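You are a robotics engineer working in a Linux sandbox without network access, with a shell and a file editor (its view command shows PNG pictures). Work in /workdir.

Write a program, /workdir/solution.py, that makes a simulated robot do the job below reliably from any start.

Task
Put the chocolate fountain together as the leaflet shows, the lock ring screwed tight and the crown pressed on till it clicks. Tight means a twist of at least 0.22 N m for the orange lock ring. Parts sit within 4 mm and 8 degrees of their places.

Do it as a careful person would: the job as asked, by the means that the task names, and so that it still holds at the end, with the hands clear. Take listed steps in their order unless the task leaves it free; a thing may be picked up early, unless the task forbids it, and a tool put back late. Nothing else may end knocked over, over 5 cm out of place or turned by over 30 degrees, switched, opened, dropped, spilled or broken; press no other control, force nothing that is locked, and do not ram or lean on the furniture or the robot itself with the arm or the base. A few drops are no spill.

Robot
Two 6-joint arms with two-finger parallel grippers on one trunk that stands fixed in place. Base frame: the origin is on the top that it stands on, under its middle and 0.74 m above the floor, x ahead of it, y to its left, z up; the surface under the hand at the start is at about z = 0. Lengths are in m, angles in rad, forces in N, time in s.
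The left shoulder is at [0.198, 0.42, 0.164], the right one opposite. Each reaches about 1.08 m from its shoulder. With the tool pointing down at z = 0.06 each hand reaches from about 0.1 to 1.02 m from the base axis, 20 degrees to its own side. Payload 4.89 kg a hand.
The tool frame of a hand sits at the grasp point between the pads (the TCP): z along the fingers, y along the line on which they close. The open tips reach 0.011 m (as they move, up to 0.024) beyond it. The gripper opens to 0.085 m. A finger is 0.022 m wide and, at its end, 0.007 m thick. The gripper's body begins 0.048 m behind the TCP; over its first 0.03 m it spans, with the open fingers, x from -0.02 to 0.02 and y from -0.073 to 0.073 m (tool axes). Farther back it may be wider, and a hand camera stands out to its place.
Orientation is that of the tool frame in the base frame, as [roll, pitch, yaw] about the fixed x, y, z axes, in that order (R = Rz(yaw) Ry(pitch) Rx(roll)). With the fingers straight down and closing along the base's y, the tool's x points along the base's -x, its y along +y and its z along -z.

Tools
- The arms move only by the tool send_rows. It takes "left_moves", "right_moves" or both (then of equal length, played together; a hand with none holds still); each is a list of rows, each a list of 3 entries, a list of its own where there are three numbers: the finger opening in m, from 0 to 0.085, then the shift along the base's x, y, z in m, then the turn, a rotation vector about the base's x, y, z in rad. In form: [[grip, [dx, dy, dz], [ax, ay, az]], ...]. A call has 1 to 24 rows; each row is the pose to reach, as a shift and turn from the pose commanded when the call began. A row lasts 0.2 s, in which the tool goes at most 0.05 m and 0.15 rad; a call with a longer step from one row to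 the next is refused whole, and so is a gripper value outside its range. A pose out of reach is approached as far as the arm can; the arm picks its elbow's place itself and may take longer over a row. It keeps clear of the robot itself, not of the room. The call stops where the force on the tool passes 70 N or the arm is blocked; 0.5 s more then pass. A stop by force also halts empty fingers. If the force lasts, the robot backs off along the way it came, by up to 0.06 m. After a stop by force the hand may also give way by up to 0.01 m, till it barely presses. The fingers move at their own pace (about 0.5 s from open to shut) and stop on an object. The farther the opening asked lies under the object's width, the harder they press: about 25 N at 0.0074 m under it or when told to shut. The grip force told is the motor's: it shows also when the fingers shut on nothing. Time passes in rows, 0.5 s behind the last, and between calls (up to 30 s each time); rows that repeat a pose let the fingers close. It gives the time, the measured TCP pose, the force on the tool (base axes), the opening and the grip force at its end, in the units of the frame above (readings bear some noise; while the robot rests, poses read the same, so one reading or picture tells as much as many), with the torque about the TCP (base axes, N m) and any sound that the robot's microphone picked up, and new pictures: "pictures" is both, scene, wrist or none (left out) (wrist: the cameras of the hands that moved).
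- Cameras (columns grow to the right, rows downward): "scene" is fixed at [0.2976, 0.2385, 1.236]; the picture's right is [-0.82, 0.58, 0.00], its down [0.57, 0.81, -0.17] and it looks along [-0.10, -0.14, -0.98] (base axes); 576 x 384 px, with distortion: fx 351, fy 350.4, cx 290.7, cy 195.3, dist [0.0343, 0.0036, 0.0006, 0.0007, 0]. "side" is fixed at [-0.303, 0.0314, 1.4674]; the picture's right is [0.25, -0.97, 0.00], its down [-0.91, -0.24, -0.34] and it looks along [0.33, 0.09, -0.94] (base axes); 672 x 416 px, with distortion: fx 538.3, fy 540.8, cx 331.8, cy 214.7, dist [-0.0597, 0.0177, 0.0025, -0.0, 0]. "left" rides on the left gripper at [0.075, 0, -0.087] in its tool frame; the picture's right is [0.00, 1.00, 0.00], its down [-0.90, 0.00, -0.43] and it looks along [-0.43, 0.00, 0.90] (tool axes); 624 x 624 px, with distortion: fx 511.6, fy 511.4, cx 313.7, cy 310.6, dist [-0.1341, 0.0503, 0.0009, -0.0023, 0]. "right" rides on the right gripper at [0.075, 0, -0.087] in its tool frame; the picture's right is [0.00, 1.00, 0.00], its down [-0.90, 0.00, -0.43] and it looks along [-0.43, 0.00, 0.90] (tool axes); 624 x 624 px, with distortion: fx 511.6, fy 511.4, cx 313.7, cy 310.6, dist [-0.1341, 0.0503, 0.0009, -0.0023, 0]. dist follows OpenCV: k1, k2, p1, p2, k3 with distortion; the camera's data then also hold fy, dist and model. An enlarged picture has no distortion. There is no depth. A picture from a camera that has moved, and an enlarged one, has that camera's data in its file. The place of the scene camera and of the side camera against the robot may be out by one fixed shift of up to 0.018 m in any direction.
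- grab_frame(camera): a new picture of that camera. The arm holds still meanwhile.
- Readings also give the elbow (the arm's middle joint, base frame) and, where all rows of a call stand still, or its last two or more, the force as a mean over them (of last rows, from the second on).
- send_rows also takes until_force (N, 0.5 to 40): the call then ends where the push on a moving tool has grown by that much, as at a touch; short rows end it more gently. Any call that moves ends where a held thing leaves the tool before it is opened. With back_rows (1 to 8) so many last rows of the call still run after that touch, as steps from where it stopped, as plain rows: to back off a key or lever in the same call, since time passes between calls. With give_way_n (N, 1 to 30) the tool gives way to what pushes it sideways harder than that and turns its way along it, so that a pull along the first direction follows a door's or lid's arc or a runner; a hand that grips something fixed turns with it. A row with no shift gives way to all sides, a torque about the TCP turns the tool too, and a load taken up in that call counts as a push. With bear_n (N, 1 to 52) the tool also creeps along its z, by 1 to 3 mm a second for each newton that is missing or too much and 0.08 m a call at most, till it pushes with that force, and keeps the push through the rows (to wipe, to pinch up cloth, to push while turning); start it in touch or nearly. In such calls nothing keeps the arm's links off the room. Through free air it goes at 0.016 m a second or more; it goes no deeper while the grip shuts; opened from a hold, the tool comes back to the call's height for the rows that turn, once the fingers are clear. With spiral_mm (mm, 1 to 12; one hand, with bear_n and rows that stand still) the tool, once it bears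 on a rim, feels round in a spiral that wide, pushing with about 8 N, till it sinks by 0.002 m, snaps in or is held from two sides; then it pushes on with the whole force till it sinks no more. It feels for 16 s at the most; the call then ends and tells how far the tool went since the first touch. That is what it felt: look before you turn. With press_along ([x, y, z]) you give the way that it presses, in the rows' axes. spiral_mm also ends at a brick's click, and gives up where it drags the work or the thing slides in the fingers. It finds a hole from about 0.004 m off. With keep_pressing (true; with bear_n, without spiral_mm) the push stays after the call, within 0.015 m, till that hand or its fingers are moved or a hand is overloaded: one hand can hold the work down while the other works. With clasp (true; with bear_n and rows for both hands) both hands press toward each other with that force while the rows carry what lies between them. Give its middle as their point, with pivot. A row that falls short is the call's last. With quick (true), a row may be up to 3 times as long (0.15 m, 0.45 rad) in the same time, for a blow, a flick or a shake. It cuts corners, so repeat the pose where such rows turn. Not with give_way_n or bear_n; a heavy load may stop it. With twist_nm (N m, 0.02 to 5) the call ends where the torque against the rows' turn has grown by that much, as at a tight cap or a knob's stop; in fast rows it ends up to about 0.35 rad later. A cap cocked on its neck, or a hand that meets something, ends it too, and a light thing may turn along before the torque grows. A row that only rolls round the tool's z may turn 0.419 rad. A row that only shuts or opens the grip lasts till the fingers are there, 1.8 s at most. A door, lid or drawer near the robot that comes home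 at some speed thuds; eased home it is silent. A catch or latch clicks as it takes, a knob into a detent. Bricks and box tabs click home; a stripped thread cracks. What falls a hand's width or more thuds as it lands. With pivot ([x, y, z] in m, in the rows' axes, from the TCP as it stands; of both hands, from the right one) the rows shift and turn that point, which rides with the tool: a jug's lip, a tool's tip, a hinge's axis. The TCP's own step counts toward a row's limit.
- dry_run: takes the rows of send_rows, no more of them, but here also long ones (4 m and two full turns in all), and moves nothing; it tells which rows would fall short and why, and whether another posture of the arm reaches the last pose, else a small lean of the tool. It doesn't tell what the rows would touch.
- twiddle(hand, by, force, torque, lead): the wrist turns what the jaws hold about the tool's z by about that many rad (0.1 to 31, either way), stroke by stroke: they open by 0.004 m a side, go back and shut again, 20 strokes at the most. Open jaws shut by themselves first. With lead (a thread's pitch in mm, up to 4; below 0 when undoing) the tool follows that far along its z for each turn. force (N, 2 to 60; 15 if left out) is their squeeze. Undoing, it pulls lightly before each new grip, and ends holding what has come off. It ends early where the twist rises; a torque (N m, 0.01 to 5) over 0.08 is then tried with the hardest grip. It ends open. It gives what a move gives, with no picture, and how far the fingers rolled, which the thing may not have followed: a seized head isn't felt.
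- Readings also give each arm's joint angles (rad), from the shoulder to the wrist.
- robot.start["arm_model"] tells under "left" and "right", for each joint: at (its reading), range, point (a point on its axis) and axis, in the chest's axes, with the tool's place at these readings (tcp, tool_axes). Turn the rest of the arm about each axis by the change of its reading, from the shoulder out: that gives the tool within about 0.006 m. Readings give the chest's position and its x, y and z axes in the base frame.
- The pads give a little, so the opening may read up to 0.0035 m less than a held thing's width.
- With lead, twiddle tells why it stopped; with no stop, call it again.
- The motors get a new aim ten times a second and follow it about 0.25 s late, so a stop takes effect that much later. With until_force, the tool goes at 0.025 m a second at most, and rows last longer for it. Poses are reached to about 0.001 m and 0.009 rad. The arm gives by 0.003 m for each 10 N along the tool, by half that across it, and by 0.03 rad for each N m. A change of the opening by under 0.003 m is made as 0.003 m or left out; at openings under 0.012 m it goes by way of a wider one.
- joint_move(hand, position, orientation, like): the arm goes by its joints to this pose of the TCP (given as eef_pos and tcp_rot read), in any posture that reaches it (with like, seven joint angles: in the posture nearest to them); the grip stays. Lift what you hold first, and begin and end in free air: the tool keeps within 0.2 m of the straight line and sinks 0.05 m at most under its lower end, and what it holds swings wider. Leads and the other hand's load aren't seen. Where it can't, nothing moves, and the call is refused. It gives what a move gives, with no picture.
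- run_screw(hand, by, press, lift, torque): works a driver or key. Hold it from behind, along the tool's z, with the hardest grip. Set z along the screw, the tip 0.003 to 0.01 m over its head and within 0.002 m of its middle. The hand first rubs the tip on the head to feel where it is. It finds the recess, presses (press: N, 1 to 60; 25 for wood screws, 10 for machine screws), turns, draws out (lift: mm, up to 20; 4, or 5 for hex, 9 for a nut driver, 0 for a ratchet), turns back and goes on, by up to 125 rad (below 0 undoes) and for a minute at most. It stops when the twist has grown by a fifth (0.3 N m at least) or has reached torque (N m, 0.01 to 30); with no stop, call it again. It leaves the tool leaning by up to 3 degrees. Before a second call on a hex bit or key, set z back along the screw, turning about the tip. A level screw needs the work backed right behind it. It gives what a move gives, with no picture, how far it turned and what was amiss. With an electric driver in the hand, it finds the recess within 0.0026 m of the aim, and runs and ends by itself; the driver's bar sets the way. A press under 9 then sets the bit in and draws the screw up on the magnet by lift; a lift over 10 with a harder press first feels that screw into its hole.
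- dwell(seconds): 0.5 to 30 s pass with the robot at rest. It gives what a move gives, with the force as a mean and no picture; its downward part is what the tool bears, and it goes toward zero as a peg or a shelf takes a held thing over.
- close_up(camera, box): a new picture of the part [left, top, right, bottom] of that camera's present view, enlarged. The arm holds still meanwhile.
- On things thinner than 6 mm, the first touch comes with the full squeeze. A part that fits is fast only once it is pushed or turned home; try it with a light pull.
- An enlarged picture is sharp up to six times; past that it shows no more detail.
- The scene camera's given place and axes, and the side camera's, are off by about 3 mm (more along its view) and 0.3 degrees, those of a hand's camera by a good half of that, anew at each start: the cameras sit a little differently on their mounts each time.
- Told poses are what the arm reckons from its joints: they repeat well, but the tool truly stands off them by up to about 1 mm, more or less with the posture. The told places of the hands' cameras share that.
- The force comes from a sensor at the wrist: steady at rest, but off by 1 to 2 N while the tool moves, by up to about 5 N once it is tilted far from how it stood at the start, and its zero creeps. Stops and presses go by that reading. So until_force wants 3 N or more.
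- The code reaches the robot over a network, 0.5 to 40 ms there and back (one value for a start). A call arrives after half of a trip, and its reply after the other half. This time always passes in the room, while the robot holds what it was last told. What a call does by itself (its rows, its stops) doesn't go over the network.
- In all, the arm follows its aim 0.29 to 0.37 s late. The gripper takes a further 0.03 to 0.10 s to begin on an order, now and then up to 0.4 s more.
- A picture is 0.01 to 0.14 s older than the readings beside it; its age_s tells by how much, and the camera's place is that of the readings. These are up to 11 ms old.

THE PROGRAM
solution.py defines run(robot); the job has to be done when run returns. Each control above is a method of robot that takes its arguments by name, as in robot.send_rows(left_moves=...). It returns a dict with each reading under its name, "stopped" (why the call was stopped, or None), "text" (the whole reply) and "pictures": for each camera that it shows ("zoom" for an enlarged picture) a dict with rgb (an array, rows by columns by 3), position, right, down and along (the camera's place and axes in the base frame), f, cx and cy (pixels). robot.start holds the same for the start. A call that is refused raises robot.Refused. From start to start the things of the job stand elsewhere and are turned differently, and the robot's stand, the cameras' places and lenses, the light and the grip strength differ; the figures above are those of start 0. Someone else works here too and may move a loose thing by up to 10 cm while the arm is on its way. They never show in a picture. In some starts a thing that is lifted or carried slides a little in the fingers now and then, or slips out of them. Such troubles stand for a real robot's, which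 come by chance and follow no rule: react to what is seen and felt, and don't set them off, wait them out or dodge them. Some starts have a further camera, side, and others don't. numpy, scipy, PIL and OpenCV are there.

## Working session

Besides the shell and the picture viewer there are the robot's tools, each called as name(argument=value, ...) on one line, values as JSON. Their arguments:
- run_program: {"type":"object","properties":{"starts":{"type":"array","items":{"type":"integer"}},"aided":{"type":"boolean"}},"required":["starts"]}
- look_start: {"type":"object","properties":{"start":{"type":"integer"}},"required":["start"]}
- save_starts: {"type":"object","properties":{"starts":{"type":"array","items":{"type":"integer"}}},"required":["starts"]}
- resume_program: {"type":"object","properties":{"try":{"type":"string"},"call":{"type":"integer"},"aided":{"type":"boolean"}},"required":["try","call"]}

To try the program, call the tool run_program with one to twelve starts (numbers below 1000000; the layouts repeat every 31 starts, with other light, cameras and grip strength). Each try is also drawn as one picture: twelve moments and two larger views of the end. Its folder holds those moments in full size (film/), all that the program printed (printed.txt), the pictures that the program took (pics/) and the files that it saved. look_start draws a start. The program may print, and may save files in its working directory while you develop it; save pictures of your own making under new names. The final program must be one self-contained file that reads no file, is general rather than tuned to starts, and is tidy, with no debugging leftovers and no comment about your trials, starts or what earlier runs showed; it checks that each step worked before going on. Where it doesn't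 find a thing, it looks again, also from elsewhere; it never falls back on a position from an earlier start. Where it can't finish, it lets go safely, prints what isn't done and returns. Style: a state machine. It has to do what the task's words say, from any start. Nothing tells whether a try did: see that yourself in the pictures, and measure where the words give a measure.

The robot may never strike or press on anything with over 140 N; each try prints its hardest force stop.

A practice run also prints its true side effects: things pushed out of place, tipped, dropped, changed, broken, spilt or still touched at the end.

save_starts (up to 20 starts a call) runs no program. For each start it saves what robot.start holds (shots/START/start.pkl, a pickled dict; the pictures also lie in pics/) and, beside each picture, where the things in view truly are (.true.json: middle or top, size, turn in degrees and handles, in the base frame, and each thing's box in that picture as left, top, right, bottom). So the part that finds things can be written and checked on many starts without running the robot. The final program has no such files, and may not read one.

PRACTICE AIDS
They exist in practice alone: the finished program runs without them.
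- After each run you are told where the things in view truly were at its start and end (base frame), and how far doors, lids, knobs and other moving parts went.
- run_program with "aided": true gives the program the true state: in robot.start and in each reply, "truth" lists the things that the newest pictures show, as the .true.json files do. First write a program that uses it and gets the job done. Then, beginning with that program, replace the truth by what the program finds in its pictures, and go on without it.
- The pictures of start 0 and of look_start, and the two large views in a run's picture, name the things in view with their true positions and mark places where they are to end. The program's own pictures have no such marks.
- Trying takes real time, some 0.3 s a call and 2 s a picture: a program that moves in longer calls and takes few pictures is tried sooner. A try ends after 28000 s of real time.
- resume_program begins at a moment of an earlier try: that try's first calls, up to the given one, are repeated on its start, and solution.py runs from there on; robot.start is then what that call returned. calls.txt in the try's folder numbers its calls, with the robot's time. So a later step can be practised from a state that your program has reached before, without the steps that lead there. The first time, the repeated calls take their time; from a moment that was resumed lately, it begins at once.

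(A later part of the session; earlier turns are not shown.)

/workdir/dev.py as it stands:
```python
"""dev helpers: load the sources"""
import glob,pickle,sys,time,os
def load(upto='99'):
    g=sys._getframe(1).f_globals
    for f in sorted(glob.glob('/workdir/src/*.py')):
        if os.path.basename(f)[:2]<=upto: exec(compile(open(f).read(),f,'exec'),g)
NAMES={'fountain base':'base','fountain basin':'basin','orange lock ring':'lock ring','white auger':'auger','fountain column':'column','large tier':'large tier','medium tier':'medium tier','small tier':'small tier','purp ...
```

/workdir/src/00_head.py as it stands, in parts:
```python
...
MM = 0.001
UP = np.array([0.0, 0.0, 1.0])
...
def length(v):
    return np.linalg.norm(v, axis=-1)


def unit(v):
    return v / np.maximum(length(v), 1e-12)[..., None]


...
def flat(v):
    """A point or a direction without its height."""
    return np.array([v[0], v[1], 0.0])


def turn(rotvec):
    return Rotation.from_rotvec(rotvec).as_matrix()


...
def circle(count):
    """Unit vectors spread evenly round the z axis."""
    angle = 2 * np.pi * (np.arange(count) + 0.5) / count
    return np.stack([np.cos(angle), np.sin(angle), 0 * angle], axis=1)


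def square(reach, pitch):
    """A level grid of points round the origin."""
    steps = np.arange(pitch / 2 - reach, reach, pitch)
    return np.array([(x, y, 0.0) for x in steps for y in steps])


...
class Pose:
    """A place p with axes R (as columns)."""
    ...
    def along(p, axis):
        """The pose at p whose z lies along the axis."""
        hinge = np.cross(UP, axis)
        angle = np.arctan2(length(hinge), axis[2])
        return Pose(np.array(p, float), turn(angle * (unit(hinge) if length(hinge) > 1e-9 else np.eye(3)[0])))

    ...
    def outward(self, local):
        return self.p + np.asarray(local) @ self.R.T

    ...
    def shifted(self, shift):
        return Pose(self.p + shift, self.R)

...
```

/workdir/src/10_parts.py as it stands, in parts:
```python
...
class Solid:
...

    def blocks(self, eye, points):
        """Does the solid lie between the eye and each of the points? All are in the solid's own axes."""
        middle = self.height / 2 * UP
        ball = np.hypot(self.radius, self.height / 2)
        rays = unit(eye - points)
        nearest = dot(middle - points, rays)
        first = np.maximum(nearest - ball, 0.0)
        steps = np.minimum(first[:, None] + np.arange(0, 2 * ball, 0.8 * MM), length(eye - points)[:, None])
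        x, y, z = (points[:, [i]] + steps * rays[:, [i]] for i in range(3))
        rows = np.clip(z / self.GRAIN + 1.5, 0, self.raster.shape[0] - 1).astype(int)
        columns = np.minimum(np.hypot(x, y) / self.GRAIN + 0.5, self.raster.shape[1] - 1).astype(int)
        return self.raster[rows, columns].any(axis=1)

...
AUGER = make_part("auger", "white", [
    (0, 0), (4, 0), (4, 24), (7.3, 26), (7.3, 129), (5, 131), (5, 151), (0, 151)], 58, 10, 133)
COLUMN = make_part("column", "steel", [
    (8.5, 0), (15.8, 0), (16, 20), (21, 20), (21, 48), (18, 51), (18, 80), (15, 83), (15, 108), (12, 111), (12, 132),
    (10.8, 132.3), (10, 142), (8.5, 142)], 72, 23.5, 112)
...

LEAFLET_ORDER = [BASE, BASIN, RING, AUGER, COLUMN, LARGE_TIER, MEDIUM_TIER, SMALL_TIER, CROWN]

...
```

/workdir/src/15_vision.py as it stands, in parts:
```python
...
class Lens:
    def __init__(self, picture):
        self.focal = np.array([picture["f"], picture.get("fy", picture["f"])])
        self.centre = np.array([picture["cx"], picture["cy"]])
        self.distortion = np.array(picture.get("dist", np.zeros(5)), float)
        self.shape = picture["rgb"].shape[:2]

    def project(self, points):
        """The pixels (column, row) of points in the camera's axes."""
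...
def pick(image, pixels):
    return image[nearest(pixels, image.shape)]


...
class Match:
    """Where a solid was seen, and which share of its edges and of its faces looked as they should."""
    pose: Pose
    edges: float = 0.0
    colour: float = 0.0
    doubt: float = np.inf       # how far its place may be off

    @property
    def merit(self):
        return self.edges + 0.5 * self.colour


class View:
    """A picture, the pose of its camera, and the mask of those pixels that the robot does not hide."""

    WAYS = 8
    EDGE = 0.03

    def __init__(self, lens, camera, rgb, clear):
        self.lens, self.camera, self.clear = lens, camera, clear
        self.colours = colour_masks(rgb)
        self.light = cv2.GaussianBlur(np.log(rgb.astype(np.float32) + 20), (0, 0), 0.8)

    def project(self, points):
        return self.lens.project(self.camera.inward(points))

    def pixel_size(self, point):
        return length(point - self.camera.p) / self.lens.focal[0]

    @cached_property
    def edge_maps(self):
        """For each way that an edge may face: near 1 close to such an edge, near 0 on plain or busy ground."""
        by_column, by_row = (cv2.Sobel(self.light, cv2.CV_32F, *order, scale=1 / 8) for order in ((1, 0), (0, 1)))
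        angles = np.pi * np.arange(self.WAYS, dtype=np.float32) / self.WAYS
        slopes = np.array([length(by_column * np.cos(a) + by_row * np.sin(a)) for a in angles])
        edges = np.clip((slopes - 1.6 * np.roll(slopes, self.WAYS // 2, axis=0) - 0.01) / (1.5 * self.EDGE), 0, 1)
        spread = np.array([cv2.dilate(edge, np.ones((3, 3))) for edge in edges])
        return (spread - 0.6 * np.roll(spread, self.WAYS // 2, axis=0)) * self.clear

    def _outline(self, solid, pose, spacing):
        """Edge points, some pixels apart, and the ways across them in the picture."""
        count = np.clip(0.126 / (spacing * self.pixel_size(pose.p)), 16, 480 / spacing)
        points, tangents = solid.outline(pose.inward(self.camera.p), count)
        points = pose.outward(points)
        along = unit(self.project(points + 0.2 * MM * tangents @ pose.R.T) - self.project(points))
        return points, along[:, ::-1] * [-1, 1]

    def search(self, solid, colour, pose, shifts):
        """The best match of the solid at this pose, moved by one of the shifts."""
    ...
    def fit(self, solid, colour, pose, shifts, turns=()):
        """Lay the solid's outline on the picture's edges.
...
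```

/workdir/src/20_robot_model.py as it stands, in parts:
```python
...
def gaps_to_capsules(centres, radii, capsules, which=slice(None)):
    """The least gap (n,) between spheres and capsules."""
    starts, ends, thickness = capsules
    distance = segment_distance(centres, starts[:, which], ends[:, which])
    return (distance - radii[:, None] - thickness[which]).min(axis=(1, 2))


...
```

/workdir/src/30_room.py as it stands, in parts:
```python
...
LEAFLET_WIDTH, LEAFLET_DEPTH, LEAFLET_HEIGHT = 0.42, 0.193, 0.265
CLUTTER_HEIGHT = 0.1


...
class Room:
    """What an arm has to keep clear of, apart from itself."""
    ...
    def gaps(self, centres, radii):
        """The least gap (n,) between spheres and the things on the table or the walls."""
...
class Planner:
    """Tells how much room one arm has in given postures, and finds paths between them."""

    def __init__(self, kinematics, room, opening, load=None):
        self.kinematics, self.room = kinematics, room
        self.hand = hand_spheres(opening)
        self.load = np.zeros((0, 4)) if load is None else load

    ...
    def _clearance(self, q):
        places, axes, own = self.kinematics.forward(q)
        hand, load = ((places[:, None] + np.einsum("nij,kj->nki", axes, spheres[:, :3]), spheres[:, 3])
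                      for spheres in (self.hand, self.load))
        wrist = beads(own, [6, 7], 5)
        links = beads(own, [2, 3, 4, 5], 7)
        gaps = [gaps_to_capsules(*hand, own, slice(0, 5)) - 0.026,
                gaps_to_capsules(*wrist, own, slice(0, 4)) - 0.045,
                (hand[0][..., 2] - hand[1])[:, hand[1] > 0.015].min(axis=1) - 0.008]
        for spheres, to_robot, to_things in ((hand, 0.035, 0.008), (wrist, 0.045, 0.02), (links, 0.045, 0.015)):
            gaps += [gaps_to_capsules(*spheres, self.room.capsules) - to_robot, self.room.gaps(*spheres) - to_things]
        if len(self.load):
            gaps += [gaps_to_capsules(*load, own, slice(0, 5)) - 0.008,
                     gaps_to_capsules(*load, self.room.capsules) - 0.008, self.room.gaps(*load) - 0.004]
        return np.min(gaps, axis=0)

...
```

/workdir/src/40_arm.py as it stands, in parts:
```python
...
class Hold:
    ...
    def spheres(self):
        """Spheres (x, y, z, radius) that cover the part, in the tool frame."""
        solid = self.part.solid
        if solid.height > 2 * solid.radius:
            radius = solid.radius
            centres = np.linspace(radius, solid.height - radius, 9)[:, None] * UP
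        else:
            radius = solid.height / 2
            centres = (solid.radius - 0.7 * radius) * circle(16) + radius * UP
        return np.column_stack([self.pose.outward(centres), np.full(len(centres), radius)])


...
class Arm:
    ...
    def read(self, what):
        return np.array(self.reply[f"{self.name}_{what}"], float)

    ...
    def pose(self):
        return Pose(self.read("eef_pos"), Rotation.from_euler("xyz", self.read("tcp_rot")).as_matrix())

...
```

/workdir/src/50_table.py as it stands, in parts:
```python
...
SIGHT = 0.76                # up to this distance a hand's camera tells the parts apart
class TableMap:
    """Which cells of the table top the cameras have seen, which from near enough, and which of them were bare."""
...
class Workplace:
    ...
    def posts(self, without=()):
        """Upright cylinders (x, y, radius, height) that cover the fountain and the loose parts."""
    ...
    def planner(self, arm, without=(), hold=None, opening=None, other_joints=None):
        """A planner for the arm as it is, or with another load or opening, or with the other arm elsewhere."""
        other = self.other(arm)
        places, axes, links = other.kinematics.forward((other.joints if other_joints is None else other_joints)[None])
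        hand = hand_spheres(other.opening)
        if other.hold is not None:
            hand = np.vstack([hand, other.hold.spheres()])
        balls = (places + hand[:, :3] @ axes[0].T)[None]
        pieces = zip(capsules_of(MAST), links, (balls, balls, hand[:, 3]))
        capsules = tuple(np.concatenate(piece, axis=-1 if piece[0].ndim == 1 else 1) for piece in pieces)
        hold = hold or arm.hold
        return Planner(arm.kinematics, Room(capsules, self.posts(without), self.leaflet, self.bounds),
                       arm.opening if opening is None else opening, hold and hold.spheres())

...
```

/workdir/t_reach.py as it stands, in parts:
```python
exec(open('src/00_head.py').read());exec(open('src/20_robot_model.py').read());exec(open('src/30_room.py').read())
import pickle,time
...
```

```bash
cd /workdir && grep -h -i -A3 "twiddle" runs/00[6-9]*/printed.txt | cut -c1-900 | head -30; grep -h -i twiddle runs/00[6-9]*/calls.txt | cut -c1-300; ls runs/007_start15 runs/009_start15 | head -40
```

```text
36 91.7 s twiddle
38 106.0 s twiddle
36 91.7 s twiddle
36 91.7 s twiddle
38 106.0 s twiddle
36 91.7 s twiddle
38 106.0 s twiddle
runs/007_start15:
calls.txt
film
film.png
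pics
printed.txt
solution.py

runs/009_start15:
b2.pkl
b2.png
b3.pkl
b3.png
c1.pkl
c1.png
c2.pkl
c2.png
c3.pkl
c3.png
calls.txt
film
film.png
l1.pkl
l1.png
l2.pkl
l2.png
l3.pkl
l3.png
m1.pkl
m1.png
m2.pkl
m2.png
m3.pkl
m3.png
pics
printed.txt
s1.pkl
s1.png
s2.pkl
s2.png
```

```bash
cd /workdir && grep -h -i -B2 -A6 "stroke" runs/00[6-9]*/printed.txt | cut -c1-600 | head -50; sed -n 33,40p runs/006_start15/calls.txt
```

```text
   truth fountain base [0.258, 0.04, 0.046] 124.0 0 [0.0, 0.092] {}
   truth orange lock ring [0.258, 0.04, 0.09] 0.0 0 [0.083, 0.097] {}
twid t=91.7 p=[0.2582, 0.04, 0.1008] rot=[-3.134, -0.004, 0.569] F=[-0.3, 0.2, 0.5] M=[-0.02, -0.01, -0.02] w=0.0679 gf=0.0 stop=None {'fingers rolled': 12.008, 'strokes': 5}
   truth fountain base [0.258, 0.04, 0.046] 124.0 0 [0.0, 0.092] {}
   truth fountain basin [0.258, 0.039, 0.071] -171.0 0 [0.055, 0.086] {}
   truth orange lock ring [0.258, 0.04, 0.084] 33.0 0 [0.077, 0.091] {}
twid t=106.0 p=[0.2578, 0.0404, 0.1011] rot=[-3.127, -0.004, 0.82] F=[0.4, -1.0, 0.2] M=[0.13, 0.06, 0.0] w=0.0675 gf=0.0 stop=the twist at the wrist rose to the torque asked for {'fingers rolled': 0.593, 'strokes': 2}
   truth fountain base [0.257, 0.04, 0.046] 124.0 0 [0.0, 0.092] {}
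   truth fountain basin [0.258, 0.04, 0.071] -171.0 0 [0.055, 0.086] {}
   truth orange lock ring [0.257, 0.04, 0.084] -8.0 0 [0.077, 0.091] {}
 [0.13, 0.06, 0.0]
left_grip_width: 0.0675
left_grip_force: 0.0
--
chest axes: [[1.0, 0.0, 0.0], [0.0, 1.0, 0.0], [0.0, 0.0, 1.0]]
fingers rolled: 0.593
strokes: 2
stopped: the twist at the wrist rose to the torque asked for
33 49.4 s send_rows
34 49.4 s grab_frame
35 49.4 s grab_frame
36 91.7 s twiddle
37 91.7 s grab_frame
38 106.0 s twiddle
39 106.0 s grab_frame
```

```bash
cd /workdir && python3 - <<'E'
import re
def sub(f,a,b,cnt=1):
    s=open(f).read(); assert s.count(a)>=1,(f,a); open(f,'w').write(s.replace(a,b) if cnt==0 else s.replace(a,b,cnt))
# ---- parts
sub('src/10_parts.py','''    def blocks(self, eye, points):''','''    @property
    def slender(self):
        return self.height > 2 * self.radius

    def lying(self, heading):
        """Its pose when it lies on the table with its middle over the origin and its top toward the heading."""
        dips = np.radians(np.arange(0, 10, 0.1))
        offsets = self.corners - [0, 0.45 * self.height]
        heights = (offsets @ [np.cos(dips), np.sin(dips)]).max(axis=0)
        dip = dips[heights.argmin()]
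        axis = np.cos(dip) * heading - np.sin(dip) * UP
        return Pose.along(heights.min() * UP - 0.45 * self.height * axis, axis)

    def blocks(self, eye, points):''')
# ---- vision
sub('src/15_vision.py','''        self.lens, self.camera, self.clear = lens, camera, clear
        self.colours''','''        self.lens, self.camera, self.rgb, self.clear = lens, camera, rgb, clear
        self.colours''')
sub('src/15_vision.py','''    @cached_property
    def edge_maps(self):''','''    @cached_property
    def reduced(self):
        """The same view with a third of the pixels each way."""
        rgb, hidden = (cv2.resize(image, None, fx=1 / 3, fy=1 / 3, interpolation=cv2.INTER_AREA)
                       for image in (self.rgb, 255 * (~self.clear).astype(np.uint8)))
        (f, fy), (cx, cy) = self.lens.focal / 3, (self.lens.centre - 1) / 3
        lens = Lens({"rgb": rgb, "f": f, "fy": fy, "cx": cx, "cy": cy, "dist": self.lens.distortion})
        return View(lens, self.camera, rgb, hidden == 0)

    @cached_property
    def edge_maps(self):''')
s=open('src/15_vision.py').read()
s+='''
    def scan_lying(self, part, cells):
        """Matches, the best first, of a slender part that lies on one of the table's cells."""
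        solid, coloured = part.solid, self.colours[part.colour] & self.clear
        middles = cells + 0.8 * solid.radius * UP
        middles = middles[pick(coloured, self.project(middles))]
        streaks = []
        for heading in circle(72)[:36] if len(middles) else ():
            line = middles[:, None] + np.linspace(-0.42, 0.42, 7)[:, None] * solid.height * heading
            on, left, right = (pick(coloured, self.project(line + side * np.cross(UP, heading))).mean(axis=1)
                               for side in (0, solid.radius + 0.008, -solid.radius - 0.008))
            merits = on - np.maximum(left, right)
            streaks.append((merits.max(), flat(middles[merits.argmax()]), heading))
        streaks.sort(key=lambda streak: -streak[0])
        matches = [self.search(solid, part.colour, solid.lying(way).shifted(middle), square(0.024, 0.002))
                   for merit, middle, heading in streaks[:8] if merit > 0.5 for way in (heading, -heading)]
        return sorted(matches, key=lambda match: -match.merit)

    def locate(self, solid, colour, poses, shifts, turns=(), reach=0.012):
        """Search round the poses along the first two of the shifts, then fit the best match."""
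        coarse = self.reduced if self.pixel_size(poses[0].p) < 0.8 * MM else self
        steps = square(reach, 1.3 * coarse.pixel_size(poses[0].p))[:, :2] @ unit(np.array(shifts[:2]))
        match = max((coarse.search(solid, colour, pose, steps) for pose in poses), key=lambda match: match.merit)
        return self.fit(solid, colour, coarse.fit(solid, colour, match.pose, shifts, turns).pose, shifts, turns)

    def locate_resting(self, part, pose):
        """A loose part, which stands or lies at about this pose. Slender ones may stand in the drying block."""
        if pose.lean > 1:
            heading = unit(flat(pose.axis))
            middle = flat(pose.outward(0.45 * part.solid.height * UP))
            poses = [part.solid.lying(turn(angle * UP) @ heading).shifted(middle) for angle in np.arange(-3, 4) * 0.025]
            return self.locate(part.solid, part.colour, poses, np.diag([3, 3, 0.3]) * MM, [0.03 * UP])
        if part.solid.slender:
            poses = [Pose(flat(pose.p) + height * UP) for height in (0, BLOCK_FLOOR)]
            return self.locate(part.solid, part.colour, poses, np.diag([3, 3, 0.5]) * MM, 0.005 * np.eye(3)[:2])
        return self.locate(part.solid, part.colour, [Pose(flat(pose.p))], np.diag([3, 3, 0.2]) * MM)
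'''
open('src/15_vision.py','w').write(s)
sub('src/10_parts.py','''LEAFLET_ORDER =''','''BLOCK_FLOOR = 6 * MM        # the floor of the drying block's holes
LEAFLET_ORDER =''')
# ---- planner: posts that the hand may come close to
sub('src/30_room.py','''    def __init__(self, kinematics, room, opening, load=None):
        self.kinematics, self.room = kinematics, room
''','''    def __init__(self, kinematics, room, hand_room, opening, load=None):
        """The hand's room lacks those things that the hand is meant to work on."""
        self.kinematics, self.room, self.hand_room = kinematics, room, hand_room
''')
sub('src/30_room.py','''        for spheres, to_robot, to_things in ((hand, 0.035, 0.008), (wrist, 0.045, 0.02), (links, 0.045, 0.015)):
            gaps += [gaps_to_capsules(*spheres, self.room.capsules) - to_robot, self.room.gaps(*spheres) - to_things]
''','''        for spheres, room, to_robot, to_things in ((hand, self.hand_room, 0.035, 0.008), (wrist, self.room, 0.045, 0.02),
                                                   (links, self.room, 0.045, 0.015)):
            gaps += [gaps_to_capsules(*spheres, room.capsules) - to_robot, room.gaps(*spheres) - to_things]
''')
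sub('src/30_room.py','''gaps_to_capsules(*load, self.room.capsules) - 0.008, self.room.gaps(*load) - 0.004]''','''gaps_to_capsules(*load, self.room.capsules) - 0.008, self.hand_room.gaps(*load) - 0.004]''')
sub('src/30_room.py','CLUTTER_HEIGHT = 0.1\n','CLUTTER_HEIGHT = 0.16       # nothing loose on the table is taller\n')
sub('src/50_table.py','''        return Planner(arm.kinematics, Room(capsules, self.posts(without), self.leaflet, self.bounds),
                       arm.opening if opening is None else opening, hold and hold.spheres())''','''        rooms = [Room(capsules, self.posts(left_out), self.leaflet, self.bounds) for left_out in ((), without)]
        return Planner(arm.kinematics, *rooms, arm.opening if opening is None else opening, hold and hold.spheres())''')
sub('src/40_arm.py','if solid.height > 2 * solid.radius:','if solid.slender:')
E
python3 - <<'E'
import os; os.chdir('/workdir')
from dev import *; load('50')
print(COLUMN.solid.lying(np.array([1.,0,0])), np.degrees(COLUMN.solid.lying(np.array([1.,0,0])).lean), AUGER.solid.lying(np.array([1.,0,0])).p)
P={p.name:p for p in LEAFLET_ORDER}
def mkview(o):
    pic=o['reply']['pictures'][o['arm']]
    return View(Lens(pic),Pose(*o['camera']),pic['rgb'],np.unpackbits(o['clear']).reshape(624,624)>0)
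out,T=pickle.load(open('data/survey_80.pkl','rb')); print(T['fountain column'])
tm=TableMap()
for o in out:
    v=mkview(o);cells=tm.points[(length(tm.points-v.camera.p)<SIGHT)]
    for part in (COLUMN,AUGER):
        t=time.time();ms=v.scan_lying(part,cells)
        if ms:
            m=v.locate_resting(part,ms[0].pose)
            print(part.name,round(ms[0].merit,2),round(m.edges,2),round(m.colour,2),m.pose.outward([0,0,part.solid.height/2]).round(3),m.pose.axis.round(2),round(time.time()-t,2))
out,T=pickle.load(open('data/close1.pkl','rb'));TT={NAMES[k]:v for k,v in T.items() if k in NAMES}
for o in out:
    if o['tag']=='survey': continue
    part=P[o['tag']];v=mkview(o);c=np.array([*TT[part.name]['centre'][:2],0]);t=time.time()
    m=v.locate_resting(part,Pose(c+[.006,-.005,0]))
    print(o['arm'][0],part.name,round(m.edges,2),round(m.colour,2),((m.pose.p-c)*1000).round(1),round(np.degrees(m.pose.lean),1),round(m.doubt*1000,2),round(time.time()-t,2))
E
```

```text
Pose(p=array([-0.06361641,  0.        ,  0.02544878]), R=array([[-0.09410831, -0.        ,  0.99556196],
       [ 0.        ,  1.        ,  0.        ],
       [-0.99556196,  0.        , -0.09410831]])) 95.4 [-0.06795  0.       0.0073 ]
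{'name': 'fountain column', 'centre': [0.543, -0.385, 0.019], 'size': [0.042, 0.042, 0.142], 'yaw': -153.0, 'tilt': 95, 'foot_top_z': [-0.012, 0.049]}
column 0.61 0.3 0.83 [-0.074 -0.26   0.019] [ 0.07 -0.99 -0.09] 0.46
auger 1.11 0.53 0.98 [ 0.563 -0.308  0.007] [ 0.93 -0.37  0.  ] 0.17
column 0.65 0.26 0.73 [-0.089  0.556  0.019] [-0.23 -0.97 -0.09] 0.41
column 1.01 0.77 0.92 [ 0.544 -0.387  0.019] [ 0.44 -0.89 -0.09] 0.36
auger 0.82 0.43 0.66 [ 0.537 -0.369  0.007] [-0.42  0.91  0.  ] 0.18
column 0.65 0.28 0.77 [0.842 0.498 0.019] [ 0.14  0.99 -0.09] 0.39
auger 0.37 0.42 -0.21 [0.83  0.47  0.007] [-0.15 -0.99 -0.  ] 0.14
column 0.47 0.31 0.53 [-0.078  0.205  0.019] [ 0.04 -0.99 -0.09] 0.36
auger 0.68 0.35 0.53 [-0.074  0.206  0.007] [0.01 1.   0.  ] 0.13
column 0.42 0.14 0.44 [-0.073 -0.552  0.019] [-0.96 -0.25 -0.09] 0.34
auger 0.17 0.13 0.4 [-0.095 -0.556  0.007] [-0.91 -0.41  0.  ] 0.09
l base 0.78 0.92 [-1.   0.1  0.1] 0.0 0.2 0.07
l base 0.79 0.91 [ 0.2 -0.8  0.1] 0.0 0.2 0.06
l base 0.79 0.69 [1.  0.8 0.1] 0.0 0.21 0.06
l base 0.81 0.75 [-0.2  1.7  0.1] 0.0 0.2 0.06
l base 0.75 0.92 [-0.8  0.8  0. ] 0.0 0.28 0.18
l base 0.76 0.87 [-0.6 -0.4 -0. ] 0.0 0.2 0.07
l base 0.84 0.93 [0.1 1.7 0.1] 0.0 0.19 0.07
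l basin 0.87 1.0 [-1.5  0.2  0.2] 0.0 0.12 0.08
l basin 0.91 0.94 [-1.  -0.5 -0.2] 0.0 0.11 0.08
l basin 0.85 0.89 [ 0.1 -0.5 -0.4] 0.0 0.09 0.09
l lock ring 0.94 1.0 [-1.5 -0.5  0. ] 0.0 0.21 0.03
l lock ring 0.91 1.0 [-0.7  1.1 -0.1] 0.0 0.22 0.03
l lock ring 0.83 1.0 [ 0.5 -0.5 -0.1] 0.0 0.25 0.04
l crown 0.78 0.93 [-0.7  0.7  0. ] 0.0 0.24 0.04
l crown 0.62 1.0 [-0.8 -0.8  0. ] 0.0 0.26 0.04
l crown 0.7 0.98 [ 1.2 -1.1 -0. ] 0.0 0.3 0.03
r base 0.74 0.94 [-0.7  2.4 -0.2] 0.0 0.21 0.06
r base 0.79 0.91 [-1.9 -0.2 -0.2] 0.0 0.21 0.06
r base 0.76 0.8 [ 0.3 -1.2 -0.1] 0.0 0.21 0.06
r base 0.77 0.82 [ 1.7  1.  -0.2] 0.0 0.21 0.07
r base 0.76 0.92 [ 0.9  2.7 -0.1] 0.0 0.28 0.18
r base 0.71 0.9 [-1.5  1.8 -0.3] 0.0 0.21 0.07
r base 0.75 0.91 [ 1.5  0.7 -0.3] 0.0 0.22 0.08
r auger 0.51 1.0 [-1.2  1.7  6.1] 0.1 0.55 0.05
r auger 0.42 0.63 [1.1 1.  0. ] 0.1 0.68 0.05
r auger 0.52 0.93 [-1.9 -2.4  6.1] 0.1 0.85 0.05
r column 0.79 1.0 [ 0.3  2.2 -0.4] 0.2 0.46 0.06
r column 0.87 0.36 [ 0.   1.8 -0.6] 0.2 0.44 0.08
r column 0.94 -0.0 [-1.4 -1.5 -0.8] 0.2 0.45 0.08
r large tier 0.91 0.88 [-0.1  1.5 -0.1] 0.0 0.18 0.06
r large tier 0.8 0.89 [-0.1  1.7 -0.2] 0.0 0.19 0.06
r large tier 0.83 0.98 [-0.1  1.7 -0.2] 0.0 0.22 0.07
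r medium tier 0.88 0.87 [ 0.2  1.3 -0.1] 0.0 0.2 0.05
r medium tier 0.85 0.88 [-0.8  0.9 -0.2] 0.0 0.2 0.06
r medium tier 0.87 0.88 [-1.2 -0.5 -0.4] 0.0 0.21 0.06
```

```bash
cd /workdir && python3 - <<'E'
from dev import *; load('50')
P={p.name:p for p in LEAFLET_ORDER}
def mkview(o):
    pic=o['reply']['pictures'][o['arm']]
    return View(Lens(pic),Pose(*o['camera']),pic['rgb'],np.unpackbits(o['clear']).reshape(624,624)>0)
out,T=pickle.load(open('data/close1.pkl','rb'));TT={NAMES[k]:v for k,v in T.items() if k in NAMES}
ims=[]
for o in out:
    if o['tag']!='auger': continue
    part=P[o['tag']];v=mkview(o);c=np.array([*TT[part.name]['centre'][:2],0])
    m=v.locate_resting(part,Pose(c))
    pts,_=v._outline(part.solid,m.pose,4);px=v.project(pts)
    x0,y0=(px.mean(0)-[75,150]).astype(int).clip(0);im=cv2.resize(v.rgb[y0:y0+330,x0:x0+150],None,fx=2.4,fy=2.4,interpolation=cv2.INTER_CUBIC)
    for p in (px-[x0,y0]+.5)*2.4-.5: cv2.circle(im,tuple(np.round(p).astype(int)),1,(255,0,0),-1)
    ims.append(np.pad(im,((0,792-im.shape[0]),(0,0),(0,0))))
cv2.imwrite('m.png',np.hstack(ims)[...,::-1])
E
```

```text
(no output)
```

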